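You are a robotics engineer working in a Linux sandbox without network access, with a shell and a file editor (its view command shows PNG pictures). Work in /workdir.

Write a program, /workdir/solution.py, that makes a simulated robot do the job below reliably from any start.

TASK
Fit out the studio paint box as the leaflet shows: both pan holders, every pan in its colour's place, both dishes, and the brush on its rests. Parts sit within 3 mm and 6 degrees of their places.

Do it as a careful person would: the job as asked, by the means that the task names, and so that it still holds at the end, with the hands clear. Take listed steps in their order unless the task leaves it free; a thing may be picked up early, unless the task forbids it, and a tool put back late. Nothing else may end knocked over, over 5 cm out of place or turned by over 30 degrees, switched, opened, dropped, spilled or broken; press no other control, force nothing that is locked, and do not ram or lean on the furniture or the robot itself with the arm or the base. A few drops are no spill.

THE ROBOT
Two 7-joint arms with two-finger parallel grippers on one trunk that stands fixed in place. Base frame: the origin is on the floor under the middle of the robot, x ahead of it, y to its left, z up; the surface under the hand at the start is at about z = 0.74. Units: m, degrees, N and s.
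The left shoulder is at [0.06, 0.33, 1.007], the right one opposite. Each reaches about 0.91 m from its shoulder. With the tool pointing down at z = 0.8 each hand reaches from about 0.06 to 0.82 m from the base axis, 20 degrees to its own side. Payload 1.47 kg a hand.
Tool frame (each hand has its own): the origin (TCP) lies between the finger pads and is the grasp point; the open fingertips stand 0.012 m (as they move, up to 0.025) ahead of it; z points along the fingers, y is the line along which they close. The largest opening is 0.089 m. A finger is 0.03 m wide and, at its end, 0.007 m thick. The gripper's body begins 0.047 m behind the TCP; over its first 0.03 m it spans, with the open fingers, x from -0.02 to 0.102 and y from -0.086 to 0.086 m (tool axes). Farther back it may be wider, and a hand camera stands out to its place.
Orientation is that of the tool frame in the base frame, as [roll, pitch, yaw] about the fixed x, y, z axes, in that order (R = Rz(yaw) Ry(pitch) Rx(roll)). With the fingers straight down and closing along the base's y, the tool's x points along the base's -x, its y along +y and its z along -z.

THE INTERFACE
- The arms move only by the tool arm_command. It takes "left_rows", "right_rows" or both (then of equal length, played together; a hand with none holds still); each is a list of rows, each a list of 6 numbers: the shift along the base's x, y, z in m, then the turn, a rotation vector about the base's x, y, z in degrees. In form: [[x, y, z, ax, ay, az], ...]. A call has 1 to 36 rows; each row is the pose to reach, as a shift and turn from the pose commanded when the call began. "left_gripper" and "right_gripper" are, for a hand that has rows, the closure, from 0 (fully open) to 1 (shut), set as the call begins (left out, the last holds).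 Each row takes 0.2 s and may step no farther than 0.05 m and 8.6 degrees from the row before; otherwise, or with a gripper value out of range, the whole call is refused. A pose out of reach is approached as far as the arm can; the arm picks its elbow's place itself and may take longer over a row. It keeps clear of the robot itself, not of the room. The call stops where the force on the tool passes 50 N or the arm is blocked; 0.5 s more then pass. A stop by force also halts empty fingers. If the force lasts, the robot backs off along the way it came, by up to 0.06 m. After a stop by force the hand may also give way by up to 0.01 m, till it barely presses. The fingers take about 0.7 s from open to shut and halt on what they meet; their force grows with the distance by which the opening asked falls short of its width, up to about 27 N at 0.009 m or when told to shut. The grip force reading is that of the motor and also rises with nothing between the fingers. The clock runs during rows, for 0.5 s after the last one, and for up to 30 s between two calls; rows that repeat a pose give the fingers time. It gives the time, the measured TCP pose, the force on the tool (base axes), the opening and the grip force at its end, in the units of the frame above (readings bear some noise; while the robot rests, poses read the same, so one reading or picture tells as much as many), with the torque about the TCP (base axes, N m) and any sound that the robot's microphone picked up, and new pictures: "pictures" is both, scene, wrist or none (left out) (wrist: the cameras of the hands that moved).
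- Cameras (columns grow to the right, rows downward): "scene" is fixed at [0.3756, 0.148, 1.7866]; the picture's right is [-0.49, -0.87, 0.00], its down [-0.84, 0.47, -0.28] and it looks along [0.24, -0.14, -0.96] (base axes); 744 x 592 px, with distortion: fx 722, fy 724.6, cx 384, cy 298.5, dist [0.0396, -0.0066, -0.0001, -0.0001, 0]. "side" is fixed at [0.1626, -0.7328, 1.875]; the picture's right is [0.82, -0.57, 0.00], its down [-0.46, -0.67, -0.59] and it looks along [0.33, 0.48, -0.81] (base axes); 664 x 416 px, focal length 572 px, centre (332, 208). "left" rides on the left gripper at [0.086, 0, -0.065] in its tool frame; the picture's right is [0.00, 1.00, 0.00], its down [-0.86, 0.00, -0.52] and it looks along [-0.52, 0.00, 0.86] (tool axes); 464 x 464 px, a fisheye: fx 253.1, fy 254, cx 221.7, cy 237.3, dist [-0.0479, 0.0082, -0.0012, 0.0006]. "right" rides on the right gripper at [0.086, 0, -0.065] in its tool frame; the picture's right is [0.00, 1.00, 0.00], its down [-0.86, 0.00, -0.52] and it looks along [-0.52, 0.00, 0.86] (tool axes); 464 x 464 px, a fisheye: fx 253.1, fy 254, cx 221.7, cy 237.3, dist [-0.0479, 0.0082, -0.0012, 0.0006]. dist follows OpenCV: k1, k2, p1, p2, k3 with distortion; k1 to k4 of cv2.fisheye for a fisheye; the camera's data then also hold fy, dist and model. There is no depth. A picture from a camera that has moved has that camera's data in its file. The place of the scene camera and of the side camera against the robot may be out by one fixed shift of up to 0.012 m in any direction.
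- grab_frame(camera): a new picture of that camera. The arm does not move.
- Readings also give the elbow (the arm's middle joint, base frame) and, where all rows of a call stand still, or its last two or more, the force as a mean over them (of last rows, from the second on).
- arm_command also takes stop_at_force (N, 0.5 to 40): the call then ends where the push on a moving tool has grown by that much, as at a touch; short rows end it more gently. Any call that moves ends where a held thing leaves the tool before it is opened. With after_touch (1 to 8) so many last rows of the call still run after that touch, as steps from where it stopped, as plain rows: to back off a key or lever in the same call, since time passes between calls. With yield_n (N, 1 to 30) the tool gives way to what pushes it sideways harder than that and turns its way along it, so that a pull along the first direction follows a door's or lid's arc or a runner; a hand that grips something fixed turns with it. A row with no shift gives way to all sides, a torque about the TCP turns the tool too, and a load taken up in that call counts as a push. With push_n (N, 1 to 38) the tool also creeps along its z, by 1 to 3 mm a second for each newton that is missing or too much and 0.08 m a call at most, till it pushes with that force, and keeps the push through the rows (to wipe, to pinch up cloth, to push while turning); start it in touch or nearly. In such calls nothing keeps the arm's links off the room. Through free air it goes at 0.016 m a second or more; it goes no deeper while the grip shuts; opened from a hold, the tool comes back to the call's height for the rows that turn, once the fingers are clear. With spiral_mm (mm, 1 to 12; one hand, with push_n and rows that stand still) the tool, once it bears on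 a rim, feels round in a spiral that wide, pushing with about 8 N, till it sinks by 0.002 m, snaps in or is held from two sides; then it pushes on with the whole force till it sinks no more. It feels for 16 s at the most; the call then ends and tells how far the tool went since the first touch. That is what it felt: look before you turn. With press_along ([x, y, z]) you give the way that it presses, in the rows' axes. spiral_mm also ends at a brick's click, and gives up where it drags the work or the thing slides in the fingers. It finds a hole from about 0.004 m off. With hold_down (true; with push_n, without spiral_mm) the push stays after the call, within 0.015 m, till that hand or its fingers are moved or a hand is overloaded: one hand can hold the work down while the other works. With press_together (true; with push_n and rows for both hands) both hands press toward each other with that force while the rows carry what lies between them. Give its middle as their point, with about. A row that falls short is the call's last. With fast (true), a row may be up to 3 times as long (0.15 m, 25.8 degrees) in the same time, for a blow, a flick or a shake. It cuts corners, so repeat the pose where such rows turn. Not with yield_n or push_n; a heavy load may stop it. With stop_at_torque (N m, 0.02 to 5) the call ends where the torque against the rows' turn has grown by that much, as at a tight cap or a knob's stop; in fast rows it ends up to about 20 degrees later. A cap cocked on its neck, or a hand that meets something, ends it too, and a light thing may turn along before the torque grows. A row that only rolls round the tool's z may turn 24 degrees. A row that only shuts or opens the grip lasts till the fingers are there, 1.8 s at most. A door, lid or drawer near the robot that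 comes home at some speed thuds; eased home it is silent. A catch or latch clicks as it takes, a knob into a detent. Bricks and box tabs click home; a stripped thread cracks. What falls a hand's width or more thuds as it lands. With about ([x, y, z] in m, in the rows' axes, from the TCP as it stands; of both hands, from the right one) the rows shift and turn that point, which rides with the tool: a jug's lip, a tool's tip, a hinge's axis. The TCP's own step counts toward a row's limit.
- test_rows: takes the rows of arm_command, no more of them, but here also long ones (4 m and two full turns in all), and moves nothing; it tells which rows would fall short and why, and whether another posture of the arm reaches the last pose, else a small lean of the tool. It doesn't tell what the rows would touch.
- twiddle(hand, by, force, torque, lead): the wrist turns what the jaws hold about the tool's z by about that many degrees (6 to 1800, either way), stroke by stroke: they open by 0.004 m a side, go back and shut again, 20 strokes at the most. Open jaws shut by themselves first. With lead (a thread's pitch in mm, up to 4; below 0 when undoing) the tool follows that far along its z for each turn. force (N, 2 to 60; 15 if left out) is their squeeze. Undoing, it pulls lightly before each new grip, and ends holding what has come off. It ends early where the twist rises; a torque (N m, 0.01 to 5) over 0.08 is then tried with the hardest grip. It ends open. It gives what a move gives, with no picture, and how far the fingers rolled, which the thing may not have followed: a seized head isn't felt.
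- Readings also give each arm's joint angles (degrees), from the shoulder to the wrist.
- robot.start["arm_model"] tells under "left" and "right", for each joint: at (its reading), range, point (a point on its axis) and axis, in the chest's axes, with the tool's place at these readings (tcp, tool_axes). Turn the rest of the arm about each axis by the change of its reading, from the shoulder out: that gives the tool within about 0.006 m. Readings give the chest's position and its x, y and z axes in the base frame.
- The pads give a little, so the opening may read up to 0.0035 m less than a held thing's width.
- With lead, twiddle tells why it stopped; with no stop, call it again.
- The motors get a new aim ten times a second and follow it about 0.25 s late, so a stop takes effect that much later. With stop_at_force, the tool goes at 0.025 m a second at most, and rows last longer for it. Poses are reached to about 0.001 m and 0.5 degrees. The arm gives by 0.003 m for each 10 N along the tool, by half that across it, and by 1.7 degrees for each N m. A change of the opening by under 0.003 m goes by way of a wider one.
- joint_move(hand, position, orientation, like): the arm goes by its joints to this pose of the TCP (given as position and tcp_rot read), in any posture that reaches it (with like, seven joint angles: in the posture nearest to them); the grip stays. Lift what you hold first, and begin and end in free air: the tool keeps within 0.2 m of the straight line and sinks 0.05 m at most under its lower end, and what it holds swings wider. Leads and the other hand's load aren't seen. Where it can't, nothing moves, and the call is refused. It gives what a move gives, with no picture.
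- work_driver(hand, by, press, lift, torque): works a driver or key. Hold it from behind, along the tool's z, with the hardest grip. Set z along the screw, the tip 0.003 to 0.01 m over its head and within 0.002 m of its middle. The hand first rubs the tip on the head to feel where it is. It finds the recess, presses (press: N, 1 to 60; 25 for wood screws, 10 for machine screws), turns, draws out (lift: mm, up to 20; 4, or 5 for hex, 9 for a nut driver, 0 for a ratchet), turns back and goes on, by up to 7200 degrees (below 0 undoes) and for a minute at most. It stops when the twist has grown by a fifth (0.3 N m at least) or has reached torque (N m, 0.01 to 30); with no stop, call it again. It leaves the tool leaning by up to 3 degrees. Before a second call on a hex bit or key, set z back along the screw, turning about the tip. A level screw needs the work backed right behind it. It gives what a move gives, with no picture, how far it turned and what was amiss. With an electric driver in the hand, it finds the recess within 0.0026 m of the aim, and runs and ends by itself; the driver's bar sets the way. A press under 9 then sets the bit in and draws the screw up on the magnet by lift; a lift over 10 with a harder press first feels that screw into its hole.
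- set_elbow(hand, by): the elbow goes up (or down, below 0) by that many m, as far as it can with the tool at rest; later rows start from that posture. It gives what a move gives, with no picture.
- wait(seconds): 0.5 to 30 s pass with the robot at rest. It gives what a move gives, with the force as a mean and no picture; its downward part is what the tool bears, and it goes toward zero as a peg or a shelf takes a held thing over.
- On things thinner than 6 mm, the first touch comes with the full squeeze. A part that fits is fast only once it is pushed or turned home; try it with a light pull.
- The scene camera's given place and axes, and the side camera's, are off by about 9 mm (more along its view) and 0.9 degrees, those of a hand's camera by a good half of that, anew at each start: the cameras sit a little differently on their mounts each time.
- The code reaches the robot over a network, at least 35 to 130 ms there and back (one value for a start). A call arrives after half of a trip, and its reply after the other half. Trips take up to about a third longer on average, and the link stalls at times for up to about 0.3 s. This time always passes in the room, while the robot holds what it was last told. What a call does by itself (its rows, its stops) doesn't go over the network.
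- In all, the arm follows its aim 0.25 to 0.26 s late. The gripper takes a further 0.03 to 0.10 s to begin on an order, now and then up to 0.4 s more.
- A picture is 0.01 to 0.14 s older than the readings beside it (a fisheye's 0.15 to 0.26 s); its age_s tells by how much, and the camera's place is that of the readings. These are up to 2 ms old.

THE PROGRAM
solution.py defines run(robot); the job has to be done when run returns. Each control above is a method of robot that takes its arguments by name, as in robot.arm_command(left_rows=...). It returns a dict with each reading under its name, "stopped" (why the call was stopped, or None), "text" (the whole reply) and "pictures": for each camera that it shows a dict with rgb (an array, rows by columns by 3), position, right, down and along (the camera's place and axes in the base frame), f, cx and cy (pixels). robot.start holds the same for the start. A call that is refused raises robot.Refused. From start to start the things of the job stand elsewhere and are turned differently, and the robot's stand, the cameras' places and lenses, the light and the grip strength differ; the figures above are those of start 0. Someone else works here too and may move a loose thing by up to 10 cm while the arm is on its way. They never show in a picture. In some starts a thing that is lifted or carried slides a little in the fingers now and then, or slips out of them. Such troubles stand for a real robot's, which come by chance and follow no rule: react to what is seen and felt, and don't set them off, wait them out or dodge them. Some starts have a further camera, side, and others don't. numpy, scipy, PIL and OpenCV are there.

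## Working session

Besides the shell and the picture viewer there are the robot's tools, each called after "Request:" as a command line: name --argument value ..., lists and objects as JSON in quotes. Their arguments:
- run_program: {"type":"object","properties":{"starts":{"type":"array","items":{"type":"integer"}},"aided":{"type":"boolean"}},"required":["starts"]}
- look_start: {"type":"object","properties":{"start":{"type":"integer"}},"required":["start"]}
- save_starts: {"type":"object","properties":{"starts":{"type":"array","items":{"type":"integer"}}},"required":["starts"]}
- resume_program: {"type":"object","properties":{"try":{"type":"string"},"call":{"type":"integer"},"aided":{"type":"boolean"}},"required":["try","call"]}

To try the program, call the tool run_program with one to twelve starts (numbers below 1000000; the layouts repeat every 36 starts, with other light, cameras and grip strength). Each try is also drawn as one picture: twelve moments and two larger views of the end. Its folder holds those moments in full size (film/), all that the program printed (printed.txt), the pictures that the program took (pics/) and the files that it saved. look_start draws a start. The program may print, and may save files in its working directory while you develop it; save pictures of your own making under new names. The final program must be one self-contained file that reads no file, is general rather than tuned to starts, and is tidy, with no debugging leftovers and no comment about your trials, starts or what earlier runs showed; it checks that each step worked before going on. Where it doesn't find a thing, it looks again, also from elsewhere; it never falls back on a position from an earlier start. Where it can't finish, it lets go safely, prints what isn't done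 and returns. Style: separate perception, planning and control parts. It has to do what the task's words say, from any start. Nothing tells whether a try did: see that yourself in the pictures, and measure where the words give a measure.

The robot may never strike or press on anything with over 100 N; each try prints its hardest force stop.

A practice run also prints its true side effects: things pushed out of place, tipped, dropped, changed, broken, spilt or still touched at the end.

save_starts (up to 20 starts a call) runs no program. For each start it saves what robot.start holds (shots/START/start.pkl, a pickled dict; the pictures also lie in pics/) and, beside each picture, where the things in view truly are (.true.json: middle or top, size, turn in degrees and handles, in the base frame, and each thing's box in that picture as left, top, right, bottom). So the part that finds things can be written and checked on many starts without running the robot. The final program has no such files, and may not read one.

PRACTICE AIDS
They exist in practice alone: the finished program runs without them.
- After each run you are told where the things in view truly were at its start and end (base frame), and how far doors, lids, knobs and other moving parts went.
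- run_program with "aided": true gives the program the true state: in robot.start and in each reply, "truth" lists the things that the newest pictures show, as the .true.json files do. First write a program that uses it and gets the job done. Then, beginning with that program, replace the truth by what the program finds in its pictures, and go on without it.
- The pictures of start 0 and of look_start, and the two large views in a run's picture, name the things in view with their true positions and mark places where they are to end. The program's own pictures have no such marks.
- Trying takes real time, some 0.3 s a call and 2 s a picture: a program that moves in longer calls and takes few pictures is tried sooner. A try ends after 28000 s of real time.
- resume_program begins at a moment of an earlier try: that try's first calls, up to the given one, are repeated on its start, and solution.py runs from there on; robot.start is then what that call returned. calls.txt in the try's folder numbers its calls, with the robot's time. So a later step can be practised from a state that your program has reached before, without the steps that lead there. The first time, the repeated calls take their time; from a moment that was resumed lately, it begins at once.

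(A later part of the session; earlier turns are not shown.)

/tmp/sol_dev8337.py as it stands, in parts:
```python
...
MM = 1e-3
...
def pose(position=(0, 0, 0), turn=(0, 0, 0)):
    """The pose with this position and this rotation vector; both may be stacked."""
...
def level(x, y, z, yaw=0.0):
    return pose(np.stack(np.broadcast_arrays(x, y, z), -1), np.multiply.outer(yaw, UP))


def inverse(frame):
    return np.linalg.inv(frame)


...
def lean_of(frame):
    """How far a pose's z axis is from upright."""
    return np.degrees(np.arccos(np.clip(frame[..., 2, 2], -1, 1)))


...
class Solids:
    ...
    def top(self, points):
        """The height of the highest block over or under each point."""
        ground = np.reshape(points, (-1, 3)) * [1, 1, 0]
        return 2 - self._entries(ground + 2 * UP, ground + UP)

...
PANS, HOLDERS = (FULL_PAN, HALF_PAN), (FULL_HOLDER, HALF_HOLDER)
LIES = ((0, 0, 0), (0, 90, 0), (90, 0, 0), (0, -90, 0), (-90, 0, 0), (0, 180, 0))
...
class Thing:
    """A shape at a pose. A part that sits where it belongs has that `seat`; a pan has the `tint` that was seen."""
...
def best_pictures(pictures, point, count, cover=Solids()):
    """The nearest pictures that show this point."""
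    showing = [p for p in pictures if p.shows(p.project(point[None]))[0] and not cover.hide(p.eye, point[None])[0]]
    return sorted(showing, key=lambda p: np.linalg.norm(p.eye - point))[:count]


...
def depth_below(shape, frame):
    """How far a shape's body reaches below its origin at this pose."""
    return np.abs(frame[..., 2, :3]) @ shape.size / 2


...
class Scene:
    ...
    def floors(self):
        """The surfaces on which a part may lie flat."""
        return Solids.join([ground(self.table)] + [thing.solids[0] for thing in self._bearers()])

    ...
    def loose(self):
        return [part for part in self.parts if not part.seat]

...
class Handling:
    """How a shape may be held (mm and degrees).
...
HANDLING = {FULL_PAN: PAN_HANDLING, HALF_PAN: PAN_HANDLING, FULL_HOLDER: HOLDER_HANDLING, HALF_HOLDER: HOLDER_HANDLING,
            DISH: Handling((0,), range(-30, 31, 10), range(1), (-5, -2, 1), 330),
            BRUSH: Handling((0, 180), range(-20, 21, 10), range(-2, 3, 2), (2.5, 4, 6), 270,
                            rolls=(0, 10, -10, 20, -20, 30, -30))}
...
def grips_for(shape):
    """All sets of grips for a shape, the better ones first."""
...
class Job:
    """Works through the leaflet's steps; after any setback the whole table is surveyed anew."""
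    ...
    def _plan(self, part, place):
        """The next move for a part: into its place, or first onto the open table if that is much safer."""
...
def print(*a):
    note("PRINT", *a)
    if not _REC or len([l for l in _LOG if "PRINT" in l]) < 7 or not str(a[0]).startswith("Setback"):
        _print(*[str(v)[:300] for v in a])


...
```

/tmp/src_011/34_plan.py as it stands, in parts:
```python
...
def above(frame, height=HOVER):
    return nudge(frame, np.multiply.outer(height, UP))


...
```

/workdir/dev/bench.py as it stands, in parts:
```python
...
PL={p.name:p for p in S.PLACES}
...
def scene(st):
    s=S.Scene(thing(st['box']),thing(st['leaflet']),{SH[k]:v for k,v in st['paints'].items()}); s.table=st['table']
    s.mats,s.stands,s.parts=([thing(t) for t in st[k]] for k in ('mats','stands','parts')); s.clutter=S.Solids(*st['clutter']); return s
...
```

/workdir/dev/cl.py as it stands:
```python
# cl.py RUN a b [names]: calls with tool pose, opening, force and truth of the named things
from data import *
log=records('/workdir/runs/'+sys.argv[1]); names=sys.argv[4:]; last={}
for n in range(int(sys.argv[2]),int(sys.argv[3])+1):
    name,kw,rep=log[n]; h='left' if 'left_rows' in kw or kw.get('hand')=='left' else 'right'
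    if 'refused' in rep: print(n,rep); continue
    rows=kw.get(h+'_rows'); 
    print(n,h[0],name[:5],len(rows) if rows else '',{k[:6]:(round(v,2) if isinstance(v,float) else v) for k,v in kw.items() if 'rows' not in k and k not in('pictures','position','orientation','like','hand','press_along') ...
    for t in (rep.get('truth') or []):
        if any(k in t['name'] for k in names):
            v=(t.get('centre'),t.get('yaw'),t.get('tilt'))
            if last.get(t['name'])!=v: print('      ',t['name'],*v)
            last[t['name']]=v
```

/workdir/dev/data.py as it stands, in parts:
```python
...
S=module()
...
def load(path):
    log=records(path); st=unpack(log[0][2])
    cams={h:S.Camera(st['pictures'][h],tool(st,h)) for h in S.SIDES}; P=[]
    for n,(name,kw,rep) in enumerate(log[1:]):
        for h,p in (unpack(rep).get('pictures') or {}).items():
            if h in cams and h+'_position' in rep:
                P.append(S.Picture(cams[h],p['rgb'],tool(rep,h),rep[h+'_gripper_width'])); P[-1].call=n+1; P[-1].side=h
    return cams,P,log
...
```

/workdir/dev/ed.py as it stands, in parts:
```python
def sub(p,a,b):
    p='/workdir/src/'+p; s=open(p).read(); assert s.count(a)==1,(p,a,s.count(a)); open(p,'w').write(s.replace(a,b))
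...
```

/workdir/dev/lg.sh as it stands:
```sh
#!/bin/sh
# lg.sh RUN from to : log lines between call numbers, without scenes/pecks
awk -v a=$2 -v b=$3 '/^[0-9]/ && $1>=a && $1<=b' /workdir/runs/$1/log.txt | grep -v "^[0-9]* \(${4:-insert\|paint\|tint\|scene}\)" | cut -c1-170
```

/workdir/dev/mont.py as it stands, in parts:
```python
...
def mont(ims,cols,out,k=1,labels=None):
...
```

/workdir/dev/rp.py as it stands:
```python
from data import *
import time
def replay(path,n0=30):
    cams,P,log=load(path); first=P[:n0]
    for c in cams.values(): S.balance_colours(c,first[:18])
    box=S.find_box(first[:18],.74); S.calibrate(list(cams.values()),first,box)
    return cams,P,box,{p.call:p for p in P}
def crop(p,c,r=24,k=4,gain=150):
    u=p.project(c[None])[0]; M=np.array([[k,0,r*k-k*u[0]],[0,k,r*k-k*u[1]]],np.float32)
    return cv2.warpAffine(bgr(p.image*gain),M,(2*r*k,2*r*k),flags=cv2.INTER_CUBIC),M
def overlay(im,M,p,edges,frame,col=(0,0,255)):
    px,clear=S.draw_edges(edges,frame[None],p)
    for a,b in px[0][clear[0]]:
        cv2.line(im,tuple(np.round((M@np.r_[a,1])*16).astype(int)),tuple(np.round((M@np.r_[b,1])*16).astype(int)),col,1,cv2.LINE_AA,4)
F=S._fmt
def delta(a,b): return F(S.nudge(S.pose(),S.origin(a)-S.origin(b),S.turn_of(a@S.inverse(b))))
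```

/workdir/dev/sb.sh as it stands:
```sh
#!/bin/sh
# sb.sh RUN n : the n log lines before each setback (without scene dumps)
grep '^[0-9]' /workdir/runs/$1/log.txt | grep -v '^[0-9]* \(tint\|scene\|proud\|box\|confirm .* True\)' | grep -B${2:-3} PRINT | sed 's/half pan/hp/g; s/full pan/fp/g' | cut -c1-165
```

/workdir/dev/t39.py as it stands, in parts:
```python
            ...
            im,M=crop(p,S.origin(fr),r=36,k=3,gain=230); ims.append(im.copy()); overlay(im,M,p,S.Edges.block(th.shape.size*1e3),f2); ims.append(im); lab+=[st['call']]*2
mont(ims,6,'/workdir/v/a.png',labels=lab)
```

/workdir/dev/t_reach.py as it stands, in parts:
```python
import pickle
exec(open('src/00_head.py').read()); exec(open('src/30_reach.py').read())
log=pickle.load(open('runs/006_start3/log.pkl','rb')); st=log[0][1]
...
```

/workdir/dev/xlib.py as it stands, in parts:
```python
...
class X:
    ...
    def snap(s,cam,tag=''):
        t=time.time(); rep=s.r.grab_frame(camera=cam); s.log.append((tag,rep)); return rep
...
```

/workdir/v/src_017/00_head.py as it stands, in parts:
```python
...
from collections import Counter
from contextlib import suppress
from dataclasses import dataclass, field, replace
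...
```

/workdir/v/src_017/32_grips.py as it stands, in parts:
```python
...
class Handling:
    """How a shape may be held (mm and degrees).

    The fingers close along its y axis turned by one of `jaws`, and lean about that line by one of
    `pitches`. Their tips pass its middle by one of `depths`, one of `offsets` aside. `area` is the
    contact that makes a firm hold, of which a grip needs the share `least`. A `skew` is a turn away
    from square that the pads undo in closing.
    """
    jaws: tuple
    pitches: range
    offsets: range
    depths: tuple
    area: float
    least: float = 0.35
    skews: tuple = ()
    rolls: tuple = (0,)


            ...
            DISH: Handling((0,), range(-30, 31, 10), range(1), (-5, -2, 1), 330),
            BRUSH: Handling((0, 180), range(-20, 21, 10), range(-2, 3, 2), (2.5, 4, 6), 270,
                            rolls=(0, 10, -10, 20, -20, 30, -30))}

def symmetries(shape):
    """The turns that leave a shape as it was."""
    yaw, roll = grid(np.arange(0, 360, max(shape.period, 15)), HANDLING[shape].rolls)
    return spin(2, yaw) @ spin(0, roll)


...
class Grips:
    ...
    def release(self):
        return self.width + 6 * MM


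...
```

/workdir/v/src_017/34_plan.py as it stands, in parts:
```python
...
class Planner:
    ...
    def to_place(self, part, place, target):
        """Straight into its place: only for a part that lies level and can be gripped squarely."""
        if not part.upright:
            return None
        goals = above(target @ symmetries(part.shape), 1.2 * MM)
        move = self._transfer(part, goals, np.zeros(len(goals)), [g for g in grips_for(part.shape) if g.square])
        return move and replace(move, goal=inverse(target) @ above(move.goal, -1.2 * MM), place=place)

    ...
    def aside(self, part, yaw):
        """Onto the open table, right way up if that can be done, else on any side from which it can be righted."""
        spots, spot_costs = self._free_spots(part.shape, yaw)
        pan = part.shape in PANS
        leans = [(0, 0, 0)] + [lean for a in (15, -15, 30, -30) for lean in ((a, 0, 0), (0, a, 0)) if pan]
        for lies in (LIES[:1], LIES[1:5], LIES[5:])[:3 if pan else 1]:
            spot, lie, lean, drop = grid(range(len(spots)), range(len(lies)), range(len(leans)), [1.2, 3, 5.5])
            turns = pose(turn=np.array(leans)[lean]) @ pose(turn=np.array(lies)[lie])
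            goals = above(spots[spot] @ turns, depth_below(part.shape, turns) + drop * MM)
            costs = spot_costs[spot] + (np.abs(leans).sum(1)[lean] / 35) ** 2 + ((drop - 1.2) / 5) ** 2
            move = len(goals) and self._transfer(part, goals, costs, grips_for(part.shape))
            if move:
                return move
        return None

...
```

```bash
cd /workdir; sh dev/sb.sh 017_start34 7; sh dev/sb.sh 017_start6 5;  sh dev/sb.sh 017_start10 4; sh dev/sb.sh 017_start7 3
```

```text
38 carry left <fp holder 727.5,162.0,761.7 y90 l0 q0.73> -> aside[370.0 0.0 744.2|0.0 0.0 91.3] w38/52 lean0 cost0.11 tip[ 0.  0. -1.]
39 track fp holder [0.1 -0.4 0.0|0.0 0.0 0.0] 0.84
41 held [0.1 -0.0 0.1|0.0 0.1 0.0] 38.30
49 again <fp holder 370.0,-0.1,742.7 y91 l0 q0.73> <fp holder 369.9,0.1,743.1 y91 l0 q0.71>
49 carry right <fp holder 369.9,0.1,743.1 y91 l0 q0.71> -> fp holder w38/52 lean0 cost0.16 tip[ 0. -0.  0.]
51 track fp holder [0.5 -0.8 0.0|0.0 0.0 -0.0] 0.94
53 held [0.6 -0.0 -0.1|-0.0 -0.0 -0.0] 38.20
54 PRINT Setback: the right hand stopped short (stopped in row 13 (right hand): the held thing left the tool; the commanded pose is now the measured one).
--
244 carry left <fp 567.9,83.1,749.3 y115 l29 q0.70> -> aside[370.0 0.0 748.9|-15.0 -0.1 1.1] w19/33 lean13 cost0.63 tip[ 6.  -0.  -1.5]
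245 track fp [0.5 -0.8 0.0|0.0 -0.0 -0.7] 0.99
247 held [-0.3 -0.0 0.9|0.0 0.0 0.0] 19.40
255 paint 0.90 1.89
255 again <fp 370.6,0.8,745.7 y1 l15 q0.70> <fp 370.2,-1.4,744.0 y1 l0 q0.90>
255 carry right <fp 370.2,-1.4,744.0 y1 l0 q0.90> -> fp 7 w30/44 lean0 cost0.11 tip[ 3. -0.  0.]
257 track fp [-0.2 -0.7 0.0|0.0 0.0 -19.7] 0.02
257 PRINT Setback: the fp is not where it was seen.
--
295 track hp [-0.8 1.6 0.0|0.0 0.0 -2.0] 0.72
297 held [0.1 0.0 -0.4|0.0 0.2 -0.0] 16.10
305 paint 1.01 1.41
305 again <hp 370.9,1.0,745.8 y1 l0 q0.64> <hp 370.7,2.0,744.0 y2 l0 q0.81>
305 carry right <hp 370.7,2.0,744.0 y2 l0 q0.81> -> hp 2 w19/33 lean0 cost0.14 tip[ 6. -0.  0.]
306 track hp [-0.6 -0.1 0.0|0.0 0.0 -0.8] 0.91
308 held [0.0 -0.0 0.0|-0.0 -0.0 -0.0] 18.80
309 PRINT Setback: the right hand stopped short (stopped in row 9 (right hand): the held thing left the tool; the commanded pose is now the measured one).
--
436 carry right <brush 781.7,-360.9,761.3 y-90 l0 q0.85> -> brush w10/24 lean10 cost0.25 tip[-0.  0. -4.]
437 track brush [-0.2 -1.6 0.0|0.0 0.0 -0.0] 0.74
439 held [-1.1 -0.0 0.9|-0.0 -0.0 0.0] 9.90
440 track box [0.0 -0.6 0.0|0.0 0.0 0.0] 0.97
442 insert [-0.1 -0.1 -2.2|-0.2 -0.0 0.2]
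443 scrub [0.1 0.0 -2.2|0.2 -0.0 0.2]
445 track box [-0.1 -0.1 0.0|0.0 0.0 -0.0] 0.95
459 PRINT The paint box is fitted out.
38 carry left <fp holder 677.9,262.3,762.5 y90 l0 q0.78> -> fp holder w38/52 lean0 cost0.16 tip[0. 0. 0.]
39 track fp holder [-0.4 0.8 0.0|0.0 0.0 0.1] 0.94
41 held [0.3 -0.0 0.2|-0.0 -0.1 0.0] 38.00
42 track box [-0.6 0.2 0.0|0.0 0.0 0.0] 0.81
43 insert [0.5 -0.5 -12.1|0.1 -0.1 -0.0]
44 PRINT Setback: the fingers do not hold the fp holder as they should.
--
310 track brush [-0.2 -1.3 0.0|0.0 0.0 0.2] 0.78
312 held [-0.3 0.0 0.1|0.0 -0.0 0.0] 9.90
313 track box [0.2 -0.6 0.0|0.0 0.0 0.1] 0.73
315 insert [-0.0 0.0 -0.8|-0.1 0.0 -0.2]
317 track box [-0.4 -0.4 0.0|0.0 0.0 -0.1] 0.82
333 PRINT The paint box is fitted out.
38 again <fp holder 677.9,162.4,762.0 y90 l0 q0.69> <fp holder 677.9,162.3,762.3 y90 l0 q0.77>
38 carry left <fp holder 677.9,162.3,762.3 y90 l0 q0.77> -> fp holder w38/52 lean0 cost0.95 tip[0. 0. 0.]
39 track fp holder [-0.2 -0.0 0.0|0.0 0.0 0.1] 0.93
41 held [-0.5 0.0 0.3|0.0 -0.3 -0.0] 37.90
42 PRINT Setback: the left hand stopped short (stopped in row 5 (left hand): the held thing left the tool; the commanded pose is now the measured one).
--
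146 paint 1.29 1.70
146 again <fp 525.4,285.9,748.4 y118 l48 q0.75> <fp 525.3,286.7,748.3 y119 l42 q0.79>
146 carry left <fp 525.3,286.7,748.3 y119 l42 q0.79> -> aside[400.0 0.0 747.3|-11.7 11.8 89.1] w30/44 lean13 cost0.65 tip[ 0.  0. -3.]
149 track fp [-1.9 -2.8 0.0|-0.0 -0.0 -1.6] -0.02
149 PRINT Setback: the fp is not where it was seen.
--
335 held [-0.6 -0.0 0.8|-0.0 0.1 0.0] 10.10
336 track box [0.1 -1.2 0.0|0.0 0.0 0.1] 0.80
338 insert [0.0 -0.5 -1.2|-0.0 -0.1 -0.2]
340 track box [0.1 0.2 0.0|0.0 0.0 0.0] 0.84
355 PRINT The paint box is fitted out.
131 again <fp 728.4,437.5,750.4 y43 l27 q0.71> <fp 728.8,437.8,750.3 y44 l26 q0.82>
131 carry left <fp 728.8,437.8,750.3 y44 l26 q0.82> -> aside[400.0 0.0 747.2|-0.4 15.0 3.2] w30/44 lean15 cost0.50 tip[-0. -0.  0.]
132 track fp [-0.3 0.7 0.0|0.0 0.0 0.3] -0.08
132 PRINT Setback: the fp is not where it was seen.
--
301 track box [0.3 -0.0 0.0|0.0 0.0 0.2] 0.90
303 insert [0.7 -0.1 -1.2|0.2 0.2 0.0]
305 track box [0.0 0.0 0.0|0.0 0.0 -0.0] 0.91
320 PRINT The paint box is fitted out.
```

```bash
cd /workdir/dev; sh lg.sh 017_start22 151 161 paint; python cl.py 017_start22 152 165 "full pan holder" "green full" "blue full" box| cut -c1-200
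```

```text
151 track full pan holder [0.7 -0.2 0.0|0.0 0.0 0.0] 0.74
151 tint full pan 6 [0.58 0.58 0.57 0.37 0.17 0.05 0.38]
151 confirm full pan 6 True 1 [0.1 0.3 0.0|0.0 0.0 -0.1] 1.00
151 carry left <full pan 823.9,318.1,743.9 y8 l0 q1.00> -> full pan 7 w30/44 lean18 cost1.19 tip[-6.   0.   1.5]
152 track full pan [-0.5 -0.6 0.0|0.0 0.0 0.5] 1.01
154 held [-0.5 -0.0 -0.9|-0.0 -0.0 -0.0] 30.10
155 track full pan holder [0.7 -0.0 0.0|0.0 0.0 0.0] 0.78
157 insert [0.1 0.7 -2.0|-0.1 0.2 -0.0]
158 scrub [-0.0 0.5 -1.8|0.1 -0.4 0.4]
160 PRINT Setback: the left hand stopped short (stopped in row 6 (left hand): the held thing left the tool; the commanded pose is now the measured one).
152 l arm_c 11 {'left_g': 0.51} [821.1 317.3 813.6|-176.0 -12.4 -27.7] w43.7 [0.1, 0.5, 0.1] 
       studio paint box [0.482, 0.016, 0.755] -4.0 0
       full pan holder [0.486, 0.072, 0.765] -4.0 0
       blue full pan [0.539, 0.068, 0.763] -4.0 0
       green full pan [0.824, 0.318, 0.745] 9.0 0
153 l arm_c 6 {'stop_a': 3.0} [821.7 318.4 770.5|-175.8 -13.1 -27.8] w43.7 [-0.1, -0.3, 0.4] 
154 l arm_c 1 {'left_g': 1.0} [821.5 318.2 770.3|-175.8 -13.1 -27.8] w30.1 [0.0, -0.8, -1.2] 
       green full pan [0.824, 0.318, 0.745] 8.0 0
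155 l arm_c 12 {} [562.8 65.8 831.1|176.8 -6.8 28.3] w30.1 [0.2, 0.6, 0.2] 
       green full pan [0.565, 0.065, 0.806] -5.0 0
156 l arm_c 5 {'stop_a': 3.0} [562.8 66.0 796.6|176.8 -6.8 28.3] w30.1 [0.2, -0.7, -0.2] 
       green full pan [0.565, 0.066, 0.771] -5.0 0
157 l arm_c 6 {'stop_a': 3.0} [563.0 65.1 790.2|176.8 -6.8 28.3] w30.1 [-0.6, -0.1, 0.8] stopped in row 5 (left hand): the force on the tool changed by as much
       green full pan [0.566, 0.065, 0.765] -5.0 0
158 l arm_c 16 {'push_n': 2.0} [563.0 65.3 790.0|177.2 -7.4 27.4] w30.1 [-1.4, 0.4, 3.2] 
       green full pan [0.566, 0.065, 0.765] -5.0 1
159 l arm_c 1 {'left_g': 0.59} [563.4 65.9 788.9|177.3 -6.6 27.5] w37.8 [-0.7, 1.0, 0.7] 
       full pan holder [0.486, 0.072, 0.766] -4.0 0
       blue full pan [0.539, 0.068, 0.764] -4.0 0
       green full pan [0.565, 0.066, 0.764] -4.0 0
160 l arm_c 6 {} [563.8 66.6 831.1|177.3 -6.5 27.5] w35.9 [0.3, -0.1, -0.3] stopped in row 6 (left hand): the held thing left the tool; the comman
       full pan holder [0.491, 0.072, 0.767] -4.0 1
       blue full pan [0.544, 0.068, 0.766] -4.0 1
       green full pan [0.574, 0.066, 0.769] -5.0 18
161 l arm_c 4 {} [563.5 66.5 873.9|177.3 -6.5 27.5] w35.9 [0.2, 0.3, 0.2] 
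162 l arm_c 12 {} [330.6 481.5 978.6|177.2 30.9 0.0] w35.9 [0.0, -0.1, -0.5] 
163 l arm_c 5 {'left_g': 0.3} [395.0 490.5 910.5|-175.2 -40.1 -1.5] w61.8 [0.1, -0.3, 0.5] 
164 l arm_c 7 {'left_g': 0.3} [390.5 297.8 911.9|179.6 -7.7 1.6] w61.8 [0.7, -0.3, 0.3] 
165 l arm_c 7 {'left_g': 0.3} [393.1 106.0 912.7|172.3 -51.2 1.7] w61.8 [-0.3, 0.7, 0.8] 
```

```bash
cd /workdir/dev; python cl.py 017_start6 41 47 "full pan holder" box| cut -c1-200;  sh lg.sh 017_start6 44 100 'paint\|tint\|scene\|track\|held' | head -20; python cl.py 017_start10 41 44 "full pan holder" | cut -c1-200; sh lg.sh 017_start10 44 90 'paint\|tint\|scene\|track\|held' | head; cat /tmp/s1.txt /tmp/s2.txt
```

```text
41 l arm_c 1 {'left_g': 1.0} [675.9 263.4 787.0|-127.3 127.3 -0.2] w38.0 [-0.2, 0.4, -0.5] 
       studio paint box [0.555, -0.003, 0.755] -91.0 0
       full pan holder [0.676, 0.263, 0.77] -90.0 0
42 l arm_c 10 {} [614.0 -3.7 823.3|-126.4 128.0 -0.1] w38.0 [-1.2, 0.6, -0.6] 
       full pan holder [0.614, -0.004, 0.806] -91.0 0
43 l arm_c 5 {'stop_a': 3.0} [611.0 -3.9 793.6|-126.4 128.0 -0.1] w0.0 [-0.3, -0.3, 0.6] stopped in row 5 (left hand): the held thing left the tool; the comman
       full pan holder [0.615, -0.005, 0.769] -91.0 0
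44 l arm_c 4 {} [611.4 -3.6 822.6|-126.4 128.0 -0.1] w0.0 [0.5, -0.3, 0.2] 
45 l arm_c 1 {'left_g': 0.91} [611.4 -3.6 822.5|-126.4 128.0 -0.1] w8.2 [-0.2, -0.3, 0.6] 
46 l arm_c 4 {} [612.5 -4.7 865.2|-126.5 128.0 -0.3] w8.2 [-0.7, -1.0, -1.3] 
47 l arm_c 16 {} [328.1 480.9 980.3|177.2 31.4 0.2] w8.2 [-0.4, 0.3, -0.7] 
44 PRINT Setback: the fingers do not hold the full pan holder as they should.
66 box box [0.6 -0.2 0.0|0.0 0.0 -0.0] 0.80
69 confirm full pan holder False 3 [0.6 2.5 0.0|0.0 0.0 -0.0] 0.24
69 again <full pan holder 614.9,-4.7,761.7 y89 l0 q0.50> <full pan holder 614.9,-4.6,761.3 y89 l0 q0.76>
69 carry right <full pan holder 614.9,-4.6,761.3 y89 l0 q0.76> -> full pan holder w38/52 lean0 cost0.16 tip[ 0. -0.  0.]
75 insert [0.2 -0.6 -4.3|-0.0 0.1 0.1]
76 scrub [-0.1 -0.4 -1.4|0.0 0.2 -0.1]
81 proud full pan holder 0.73 0.09 [-0.0 -0.0 0.5|-0.3 0.1 0.0]
81 confirm full pan holder True 3 [0.3 -0.3 0.0|0.0 0.0 -0.0] 0.79
85 again <half pan holder 739.8,262.4,762.8 y90 l0 q0.74> <half pan holder 739.8,262.3,762.8 y90 l0 q0.76>
85 carry left <half pan holder 739.8,262.3,762.8 y90 l0 q0.76> -> half pan holder w27/41 lean0 cost0.16 tip[-0.  0.  0.]
91 insert [0.7 -0.7 -4.8|-0.0 -0.1 -0.1]
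92 scrub [0.2 0.1 -1.0|0.1 0.1 0.2]
97 proud half pan holder 0.96 0.05 [-0.0 0.1 0.5|0.7 -0.2 0.0]
97 confirm half pan holder True 3 [0.6 0.2 0.0|0.0 0.0 -0.2] 0.87
41 l arm_c 1 {'left_g': 1.0} [678.3 161.8 786.9|127.0 -127.2 0.3] w37.9 [1.1, 0.6, -0.1] 
       full pan holder [0.678, 0.162, 0.77] -90.0 1
42 l arm_c 10 {} [665.2 83.1 828.6|126.0 -128.0 0.7] w0.0 [-1.6, -2.7, -1.4] stopped in row 5 (left hand): the held thing left the tool; the comman
       full pan holder [0.681, 0.121, 0.77] -89.0 0
43 l arm_c 1 {'left_g': 0.91} [667.6 88.5 828.9|126.7 -127.8 0.7] w8.1 [-0.4, 0.3, -0.2] 
44 l arm_c 4 {} [670.6 94.8 872.9|-127.2 127.2 -0.8] w8.1 [0.0, 0.0, -1.3] 
64 box box [0.0 0.2 0.0|0.0 0.0 -0.0] 0.90
68 again <full pan holder 681.2,121.3,762.4 y91 l0 q0.71> <full pan holder 681.0,120.9,762.0 y90 l0 q0.77>
68 carry left <full pan holder 681.0,120.9,762.0 y90 l0 q0.77> -> full pan holder w38/52 lean0 cost0.94 tip[0. 0. 0.]
74 insert [0.1 -0.9 -3.8|0.4 -0.0 -0.1]
75 scrub [-0.0 0.3 -1.1|-0.3 -0.0 0.0]
81 proud full pan holder 0.75 0.09 [0.0 -0.0 0.5|0.5 0.1 0.0]
81 confirm full pan holder True 3 [0.5 -0.2 0.0|0.0 0.0 0.0] 0.81
85 again <half pan holder 740.2,162.6,762.4 y90 l0 q0.74> <half pan holder 740.0,162.0,762.1 y90 l0 q0.74>
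85 carry left <half pan holder 740.0,162.0,762.1 y90 l0 q0.74> -> half pan holder w27/41 lean0 cost0.39 tip[-0.  0.  0.]
```

```bash
cd /workdir/dev; cat /tmp/s1.txt /tmp/s2.txt; sh lg.sh 017_start1 340 680 'tint\|scene\|track\|held\|insert\|scrub\|confirm .* True\|proud\|box' | awk '$2!="paint" || ($1!=last2)' | grep -v "^\(469\|544\|6[0-9][0-9]\) paint" | head -70
```

```text
352 paint 0.76 2.24
352 again <half pan 309.8,-90.4,746.8 y-4 l15 q0.73> <half pan 309.8,-90.1,744.3 y-3 l0 q0.91>
352 carry right <half pan 309.8,-90.1,744.3 y-3 l0 q0.91> -> half pan 3 w19/33 lean0 cost0.20 tip[ 6. -0.  0.]
360 carry right <half pan 479.0,-140.1,744.3 y13 l0 q0.87> -> half pan 4 w19/33 lean0 cost0.16 tip[ 6. -0.  0.]
368 carry right <half pan 687.1,-255.5,753.3 y142 l0 q0.70> -> half pan 5 w19/33 lean0 cost0.17 tip[6. 0. 0.]
371 SABOTAGE half pan 5 (0, 3)
376 carry right <half pan 709.4,-314.5,753.3 y136 l0 q0.88> -> half pan 6 w19/33 lean0 cost0.17 tip[6. 0. 0.]
387 paint 0.07 1.64
387 paint 0.05 1.47
387 again <half pan 509.2,-198.3,747.3 y7 l90 q0.77> <half pan 509.2,-198.0,747.3 y5 l90 q0.63>
387 carry right <half pan 509.2,-198.0,747.3 y5 l90 q0.63> -> aside[460.0 -120.0 748.9|-22.5 24.1 83.8] w19/33 lean36 cost2.74 tip[ 6.  0. -0.]
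398 paint 0.03 0.99
398 again <half pan 460.5,-119.7,748.8 y86 l30 q0.63> <half pan 461.1,-118.3,744.3 y-95 l180 q1.03>
398 carry right <half pan 461.1,-118.3,744.3 y-95 l180 q1.03> -> aside[460.0 -120.0 751.3|-119.9 4.2 -2.4] w16/30 lean36 cost2.56 tip[9. 0. 0.]
409 paint 0.03 1.00
409 again <half pan 459.9,-119.9,749.7 y-4 l120 q1.03> <half pan 460.4,-112.2,744.3 y175 l180 q1.01>
409 carry right <half pan 460.4,-112.2,744.3 y175 l180 q1.01> -> aside[460.0 -120.0 751.3|-119.9 4.2 -2.4] w16/30 lean36 cost2.56 tip[9. 0. 0.]
420 paint 0.03 1.00
420 again <half pan 460.4,-120.2,749.3 y-4 l120 q1.01> <half pan 461.0,-111.3,744.3 y176 l180 q1.05>
420 carry right <half pan 461.0,-111.3,744.3 y176 l180 q1.05> -> aside[460.0 -120.0 751.3|-119.9 4.2 -2.4] w16/30 lean36 cost2.56 tip[9. 0. 0.]
431 paint 0.03 0.99
431 again <half pan 460.0,-119.7,750.4 y-4 l120 q1.05> <half pan 461.0,-110.9,744.3 y-4 l180 q1.02>
431 carry right <half pan 461.0,-110.9,744.3 y-4 l180 q1.02> -> aside[460.0 -120.0 751.3|5.4 154.1 88.9] w16/30 lean36 cost2.56 tip[ 9. -0.  0.]
442 paint 0.02 1.00
442 again <half pan 460.1,-120.4,750.3 y176 l120 q1.02> <half pan 460.5,-112.9,744.3 y175 l180 q1.07>
442 carry right <half pan 460.5,-112.9,744.3 y175 l180 q1.07> -> aside[460.0 -120.0 751.3|-119.9 4.2 -2.4] w16/30 lean36 cost2.56 tip[9. 0. 0.]
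453 paint 0.03 1.00
453 again <half pan 459.3,-120.1,750.3 y-4 l120 q1.07> <half pan 459.1,-112.1,744.3 y177 l180 q1.04>
453 carry right <half pan 459.1,-112.1,744.3 y177 l180 q1.04> -> aside[460.0 -120.0 751.3|-119.9 4.2 -2.4] w16/30 lean36 cost2.56 tip[9. 0. 0.]
464 paint 0.02 0.99
464 again <half pan 459.9,-120.0,750.7 y-4 l120 q1.04> <half pan 460.4,-113.0,744.3 y176 l180 q1.05>
464 carry right <half pan 460.4,-113.0,744.3 y176 l180 q1.05> -> aside[460.0 -120.0 751.3|-119.9 4.2 -2.4] w16/30 lean36 cost2.56 tip[9. 0. 0.]
475 paint 0.03 0.98
475 again <half pan 459.6,-120.1,749.7 y-4 l120 q1.05> <half pan 459.3,-114.7,744.3 y-2 l180 q1.05>
475 carry right <half pan 459.3,-114.7,744.3 y-2 l180 q1.05> -> aside[460.0 -120.0 751.3|5.4 154.1 88.9] w16/30 lean36 cost2.56 tip[ 9. -0.  0.]
486 paint 0.02 0.87
486 again <half pan 460.0,-119.8,749.5 y176 l120 q1.05> <full pan 460.6,-109.6,744.3 y175 l180 q0.17>
486 carry right <half pan 373.1,-137.3,744.3 y16 l0 q0.88> -> half pan 8 w19/33 lean0 cost0.15 tip[-3. -0.  0.]
496 PRINT Setback: no way was found to fill half pan 7.
548 again <dish 736.6,-90.1,757.8 y6 l22 q0.73> <dish 736.6,-89.9,757.7 y-12 l23 q0.68>
548 carry right <dish 736.6,-89.9,757.7 y-12 l23 q0.68> -> aside[370.0 -120.0 751.5|0.0 0.0 11.1] w54/68 lean10 cost1.14 tip[-0.  0. -1.]
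560 again <dish 370.0,-120.1,751.4 y11 l0 q0.68> <dish 369.9,-119.4,750.7 y-8 l0 q0.71>
563 again <dish 853.4,-281.4,750.2 y-9 l0 q0.70> <dish 853.6,-281.3,751.2 y0 l0 q0.67>
563 carry right <dish 853.6,-281.3,751.2 y0 l0 q0.67> -> dish 1 w54/68 lean20 cost1.32 tip[ 0. -0.  2.]
566 SABOTAGE dish 1 (3, 0)
571 carry right <dish 369.9,-119.4,750.7 y-8 l0 q0.71> -> dish 2 w54/68 lean0 cost0.27 tip[-0. -0. -1.]
582 again <brush 731.6,-211.3,760.5 y-90 l0 q0.86> <brush 731.7,-211.3,760.5 y-90 l0 q0.86>
582 carry right <brush 731.7,-211.3,760.5 y-90 l0 q0.86> -> brush w10/24 lean0 cost0.28 tip[ 0.  0. -4.]
603 confirm half pan 5 False 5 [-0.0 1.0 0.0|0.0 0.0 1.5] 0.85
603 confirm half pan 6 False 5 [-2.6 -0.0 0.0|0.0 0.0 1.3] 0.70
606 confirm half pan 5 False 3 [-0.1 -1.3 0.0|0.0 0.0 -1.0] 0.67
606 again <half pan 449.5,39.0,762.3 y177 l0 q0.50> <half pan 450.4,40.4,766.3 y174 l0 q0.70>
610 again <half pan 426.4,41.5,762.3 y178 l0 q0.50> <half pan 426.7,41.4,762.3 y-4 l0 q0.72>
610 carry right <half pan 426.7,41.4,762.3 y-4 l0 q0.72> -> aside[370.0 -120.0 745.5|0.0 0.0 -3.9] w19/33 lean0 cost0.15 tip[ 3. -0.  0.]
623 again <half pan 370.1,-119.6,744.3 y-4 l0 q0.72> <half pan 370.4,-119.9,744.3 y-3 l0 q0.86>
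623 carry left <half pan 450.4,40.4,766.3 y174 l0 q0.70> -> half pan 5 w19/33 lean0 cost0.14 tip[6. 0. 0.]
627 PRINT Setback: the fingers do not hold the half pan as they should.
652 carry right <half pan 370.8,-119.5,744.3 y-2 l0 q0.70> -> half pan 6 w19/33 lean0 cost0.14 tip[ 3. -0.  0.]
674 PRINT Not done: half pan 7.
```

```bash
cd /workdir/dev; cat > t45.py <<'E'
from rp import *
ims=[]
for run,calls,c in (('017_start1',(385,386,387),[.5092,-.198,.7473]),):
    cams,P,box,C=replay('/workdir/runs/'+run)
    c=np.array(c)
    ims+=[crop(C[n],c,r=24,k=6,gain=190)[0] for n in calls if n in C]
    ims+=[crop(p,c,r=24,k=6,gain=190)[0] for p in S.best_pictures(P[:30],c,6)]
mont(ims,3,'/workdir/v/a.png')
E
python t45.py; grep -l "half pan.*l90" ../runs/*/log.txt; grep -h "again.*l90" ../runs/011_start1/log.txt
```

```text
../runs/011_start1/log.txt
../runs/011_start14/log.txt
../runs/011_start9/log.txt
../runs/015_start0/log.txt
../runs/015_start14/log.txt
../runs/015_start16/log.txt
../runs/015_start22/log.txt
../runs/015_start4/log.txt
../runs/015_start9/log.txt
../runs/017_start1/log.txt
../runs/017_start24/log.txt
```

View /workdir/v/a.png

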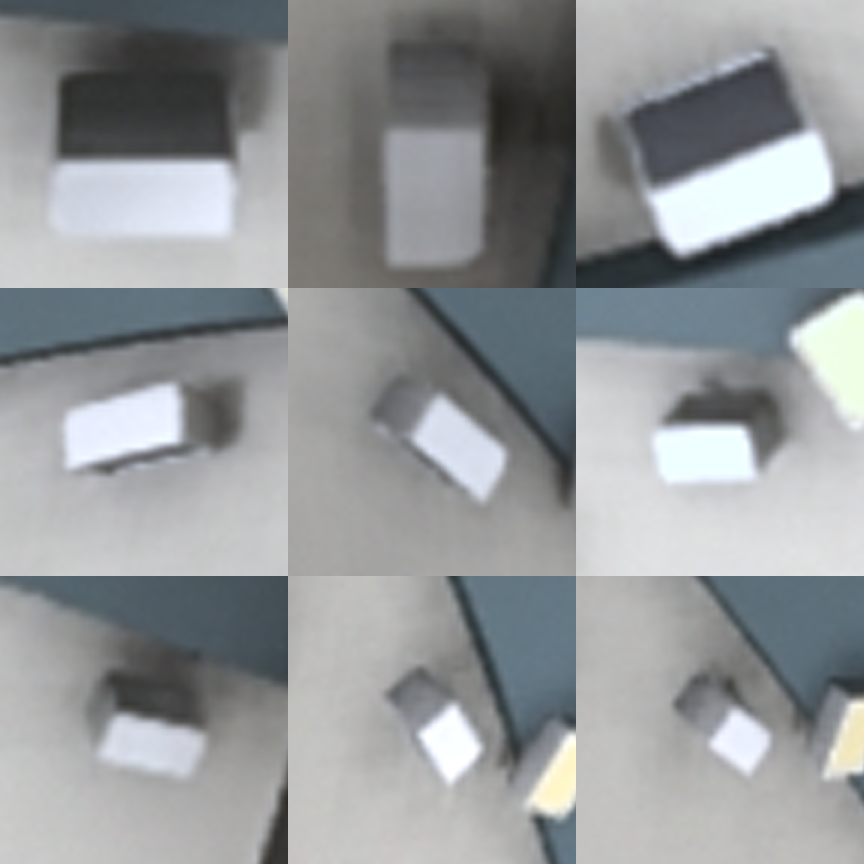

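```bash
cd /workdir/dev; python - <<'E'
from ed import *
sub('32_grips.py','''        return self.width + 6 * MM
''','''        """The opening that lets go; it clears a holder, on whose edges the fingers could otherwise close."""
        return self.width + 14 * MM
''')
sub('34_plan.py','''        goals = above(target @ symmetries(part.shape), 1.2 * MM)
''','''        short = (1.2 if part.shape in HOLDERS else 0.2) * MM
        goals = above(target @ symmetries(part.shape), short)
''')
sub('34_plan.py','above(move.goal, -1.2 * MM)','above(move.goal, -short)')
sub('34_plan.py','''        leans = [(0, 0, 0)] + [lean for a in (15, -15, 30, -30) for lean in ((a, 0, 0), (0, a, 0)) if pan]
        for lies in (LIES[:1], LIES[1:5], LIES[5:])[:3 if pan else 1]:
''','''        for lies, most in ((LIES[:1], 30), (LIES[1:5], 12), (LIES[5:], 30))[:3 if pan else 1]:
            angles = most * np.array([0.5, -0.5, 1, -1])
            leans = [(0, 0, 0)] + [lean for a in angles for lean in ((a, 0, 0), (0, a, 0)) if pan]
''')
E
cat t16.py; cat /tmp/s1.txt /tmp/s2.txt; ls ../runs/017*/snap.pkl
```

```text
# offline: scene + planning of every part on the recorded surveys
from t2 import *
def scene_of(i):
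    cams,P,box,T=prep(i); L=S.find_leaflet(P,box.position[2]-.018)
    sc=S.Scene(box,L,S.read_leaflet(P,L)); sc.update(P); return sc,P
def job_of(i):
    class R:
        start=pickle.load(open(f'/workdir/shots/{i}/start.pkl','rb'))
    return S.Job(R)
if __name__=='__main__':
  for i in map(int,sys.argv[1:]):
    job=job_of(i); t=time.process_time(); job.worker.scene,P=scene_of(i); sc=job.scene; t1=time.process_time()
    ch=sc.choice(); print('##',i,'missing',[p.name for p in S.PLACES if p not in ch],'extra',[S._fmt(p) for p in sc.parts if p not in ch.values()],'%.0fs'%(t1-t))
    for pl in S.PLACES:
        if pl not in ch: continue
        part=ch[pl]; t=time.process_time(); m=job._plan(part,pl); dt=time.process_time()-t
        if not m or not m.place or m.cost>1.0 or dt>1.5: print('  ',pl.name,S._fmt(m) if m else 'NONE '+S._fmt(part),'%.1fs'%dt)
        if m and not m.place:
            part.frame=S.level(*S.origin(m.goal)[:2],sc.table+part.shape.size[2]/2,S.yaw_of(m.goal)); m=job._plan(part,pl)
            if not m or not m.place or m.cost>1: print('      then',S._fmt(m))
        part.frame=sc.target(pl); part.seat=pl
Setback: dropped on purpose.
Setback: dropped on purpose.
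Setback: the left hand stopped short (stopped in row 11 (left hand): the held thing left the tool; the commanded pose is now the measured one).
Setback: dropped on purpose.
Setback: dropped on purpose.
Setback: dropped on purpose.
Setback: dropped on purpose.
Setback: no way was found to fill brush.
Setback: no way was found to fill brush.
Setback: no way was found to fill brush.
017_start2 100 616 617
../runs/017_start2/snap.pkl
```

```bash
cd /workdir/dev; cat > t46.py <<'E'
from bench import *
def job_of(i):
    class R:
        start=pickle.load(open(f'/workdir/shots/{i}/start.pkl','rb'))
    return S.Job(R)
if __name__=='__main__':
  d=pickle.load(open('/workdir/runs/015_start0/snap.pkl','rb')); st=[s for s in d['steps'] if s['kind']=='update'][-1]
  job=job_of(0); sc=job.worker.scene=scene(st['after']); print(F(sc.box),[F(m) for m in sc.mats])
  for shape,pl in ((S.FULL_PAN,PL['full pan 3']),(S.HALF_PAN,PL['half pan 3'])):
    for x,y,yaw in ((.36,.0,0),(.36,.05,60),(.33,.3,120),(.42,-.3,30)):
      for lie in (S.LIES[5],S.LIES[1],S.LIES[2]):
        turn=S.pose(turn=lie); part=S.Thing(shape,S.level(x,y,sc.floors().top(np.array([x,y,0]))[0]+S.depth_below(shape,turn),yaw)@turn)
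        t=time.process_time(); m=job._plan(part,pl); print(F(m) if m else 'NONE '+F(part),'goal lean %.0f'%S.lean_of(m.goal) if m else '','%.1fs'%(time.process_time()-t))
E
python t46.py | cut -c1-190
```

```text
<box 570.5,-45.2,757.0 y-93 l0 q0.95> ['<mat 690.1,212.4,743.5 y0 l0 q0.88>', '<mat 690.5,-311.3,743.5 y-0 l0 q0.98>']
right <full pan 360.0,0.0,744.0 y180 l180 q1.00> -> aside[340.0 60.0 755.9|79.4 76.0 61.5] w19/33 lean36 cost4.50 tip[ 3.  -0.   4.5] goal lean 102 30.5s
right <full pan 360.0,0.0,748.5 y0 l90 q1.00> -> aside[340.0 60.0 749.2|0.7 30.0 -2.5] w30/44 lean30 cost2.87 tip[ 0.   0.  -1.5] goal lean 30 4.8s
left <full pan 360.0,0.0,754.0 y0 l90 q1.00> -> aside[310.0 0.0 752.0|23.9 22.9 85.3] w19/33 lean36 cost2.92 tip[ 9.   0.  -1.5] goal lean 30 6.7s
right <full pan 360.0,50.0,744.0 y-120 l180 q1.00> -> aside[310.0 0.0 757.7|76.6 -80.1 -64.8] w19/33 lean36 cost3.99 tip[-6.   0.   1.5] goal lean 102 26.0s
left <full pan 360.0,50.0,748.5 y60 l90 q1.00> -> aside[340.0 60.0 749.2|24.2 23.1 -90.2] w30/44 lean36 cost2.78 tip[ 3.   0.  -1.5] goal lean 30 4.4s
right <full pan 360.0,50.0,754.0 y60 l90 q1.00> -> aside[340.0 60.0 752.0|23.9 22.9 85.3] w19/33 lean30 cost2.80 tip[-6.  0. -3.] goal lean 30 5.9s
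left <full pan 330.0,300.0,744.0 y-60 l180 q1.00> -> aside[310.0 0.0 757.7|-76.6 80.1 -64.8] w19/33 lean36 cost6.57 tip[6.  0.  1.5] goal lean 102 21.1s
left <full pan 330.0,300.0,748.5 y120 l90 q1.00> -> aside[310.0 0.0 751.0|-22.9 23.9 85.3] w30/47 lean27 cost5.03 tip[-6.   0.   1.5] goal lean 30 6.8s
left <full pan 330.0,300.0,754.0 y120 l90 q1.00> -> aside[310.0 0.0 752.0|23.9 22.9 85.3] w19/33 lean36 cost2.76 tip[-0.  0. -3.] goal lean 30 2.8s
right <full pan 420.0,-300.0,744.0 y-150 l180 q1.00> -> aside[340.0 60.0 755.9|79.4 76.0 61.5] w19/33 lean36 cost4.31 tip[ 6.  -0.   1.5] goal lean 102 17.2s
right <full pan 420.0,-300.0,748.5 y30 l90 q1.00> -> aside[340.0 60.0 749.2|0.7 30.0 -2.5] w30/44 lean36 cost2.75 tip[ 3.   0.  -1.5] goal lean 30 1.9s
right <full pan 420.0,-300.0,754.0 y30 l90 q1.00> -> aside[340.0 60.0 752.0|23.9 22.9 85.3] w19/33 lean30 cost2.78 tip[-6.  0. -3.] goal lean 30 3.3s
right <half pan 360.0,0.0,744.0 y180 l180 q1.00> -> aside[340.0 60.0 752.3|79.4 76.0 61.5] w16/30 lean36 cost5.37 tip[ 6. -0.  3.] goal lean 102 26.8s
right <half pan 360.0,0.0,747.0 y0 l90 q1.00> -> aside[340.0 60.0 750.3|0.7 30.0 -2.5] w19/33 lean30 cost2.98 tip[ 3.   0.  -1.5] goal lean 30 3.6s
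left <half pan 360.0,0.0,748.5 y0 l90 q1.00> -> aside[310.0 0.0 751.0|23.9 22.9 85.3] w16/30 lean36 cost3.10 tip[12.   0.   1.5] goal lean 30 5.6s
right <half pan 360.0,50.0,744.0 y-120 l180 q1.00> -> aside[310.0 0.0 750.5|76.6 -80.1 -64.9] w16/30 lean42 cost5.05 tip[-6.  0.  3.] goal lean 102 26.1s
left <half pan 360.0,50.0,747.0 y60 l90 q1.00> -> aside[340.0 60.0 748.5|24.2 23.1 -90.2] w19/33 lean36 cost2.75 tip[ 3.  0. -0.] goal lean 30 2.9s
right <half pan 360.0,50.0,748.5 y60 l90 q1.00> -> aside[340.0 60.0 749.2|23.9 22.9 85.3] w16/30 lean30 cost2.69 tip[-0.   0.  -1.5] goal lean 30 4.2s
left <half pan 330.0,300.0,744.0 y-60 l180 q1.00> -> aside[310.0 0.0 754.8|-76.6 80.1 -64.9] w16/30 lean36 cost7.39 tip[ 6.  -0.   1.5] goal lean 102 19.4s
left <half pan 330.0,300.0,747.0 y120 l90 q1.00> -> aside[310.0 0.0 748.5|-22.9 23.9 85.3] w19/36 lean27 cost5.37 tip[-3.  0.  3.] goal lean 30 6.6s
left <half pan 330.0,300.0,748.5 y120 l90 q1.00> -> aside[310.0 0.0 749.2|23.9 22.9 85.3] w16/30 lean36 cost2.65 tip[ 3.   0.  -1.5] goal lean 30 2.4s
right <half pan 420.0,-300.0,744.0 y-150 l180 q1.00> -> aside[340.0 60.0 754.8|79.4 76.0 61.5] w16/30 lean36 cost5.08 tip[ 6.  -0.   1.5] goal lean 102 17.4s
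right <half pan 420.0,-300.0,747.0 y30 l90 q1.00> -> aside[340.0 60.0 748.5|0.7 30.0 -2.5] w19/33 lean36 cost2.74 tip[ 3.  0. -0.] goal lean 30 1.4s
right <half pan 420.0,-300.0,748.5 y30 l90 q1.00> -> aside[340.0 60.0 749.2|23.9 22.9 85.3] w16/30 lean30 cost2.72 tip[3. 0. 0.] goal lean 30 3.0s
```

```bash
cd /workdir/dev; cat > t47.py <<'E'
from t46 import *
R=Run('017_start2'); st=[s for s in R.steps if s['kind']=='match_again'][-1]; print(st['call'])
job=job_of(2); sc=job.worker.scene=scene(st['after']); part=sc.loose()[0]; print([F(p) for p in sc.loose()],F(S.inverse(sc.box.frame)@part.frame))
mont([crop(R.C[n],part.position,r=130,k=1.5 and 2,gain=170)[0] for n in range(st['call']-2,st['call']+1)],3,'/workdir/v/a.png',0.75)
for way in (S.HANDLING[S.BRUSH],S.Handling((0, 180), range(-20, 21, 10), (-32,-24,-16,-8,-2,0,2,8,14), (1,2.5, 4, 6), 270,rolls=(0, 10, -10, 20, -20, 30, -30,40,-40))):
    S.HANDLING[S.BRUSH]=way; S.grips_for.cache_clear()
    t=time.process_time(); m=job._plan(part,PL['brush']); print(F(m) if m else 'NONE','%.1fs'%(time.process_time()-t))
E
python t47.py | cut -c1-190
```

```text
551
['<brush 541.2,-44.0,762.9 y-175 l0 q0.75>'] [-22.0 -26.2 5.5|0.0 0.0 -0.4]
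NONE 1.3s
left <brush 541.2,-44.0,762.9 y-175 l0 q0.75> -> brush w10/16 lean20 cost4.49 tip[-14.   0.  -4.] 4.8s
```

View /workdir/v/a.png

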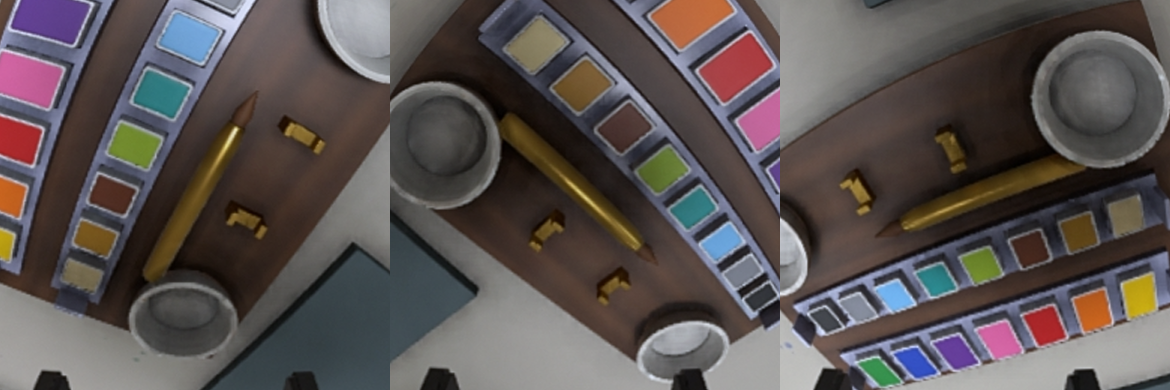

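```bash
cd /workdir/dev; python - <<'E'
from ed import *
sub('32_grips.py','''BRUSH: Handling((0, 180), range(-20, 21, 10), range(-2, 3, 2), (2.5, 4, 6), 270,
                            rolls=(0, 10, -10, 20, -20, 30, -30))}''','''BRUSH: Handling((0, 180), range(-20, 21, 10), (0, 2, -2, 8, -8, 16, -16, 24, -24), (1, 2.5, 4, 6), 270,
                            rolls=(0, 10, -10, 20, -20, 30, -30, 40, -40))}''')
sub('32_grips.py','''    pitches: range
    offsets: range
''','''    pitches: Sequence
    offsets: Sequence
''')
sub('00_head.py','from contextlib','from collections.abc import Sequence\nfrom contextlib')
E
cat t38.py; cat /tmp/s1.txt /tmp/s2.txt | grep ^017
```

```text
# close-ups of pans, through Scene.match_again
from bench import *
for R in runs(*sys.argv[1:]):
    for st in R.steps:
        if st['kind']!='match_again': continue
        sc,(part,pics)=R.live(st)
        if part.shape not in S.PANS: continue
        S._LOG.clear(); sc.match_again(part,pics); new=sc.parts[-1] if sc.parts and sc.parts[-1].inspected and np.linalg.norm(sc.parts[-1].position-part.position)<.03 else None
        l=[x for x in S._LOG if 'again' in x][0]; q=float(l.split('q')[-1][:-1]); paint=[x[8:] for x in S._LOG if 'paint' in x]
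        if q<.7 or ' l0 ' not in l.split('> <')[1] or float(paint[0].split()[0])<.3: print(R.start,st['call'],'l%.0f'%S.lean_of(part.frame),l.split('> <')[1],paint)
017_start1 166 674 675
017_start6 99 333 334
017_start7 95 320 321
017_start2 100 616 617
017_start11 109 481 482
```

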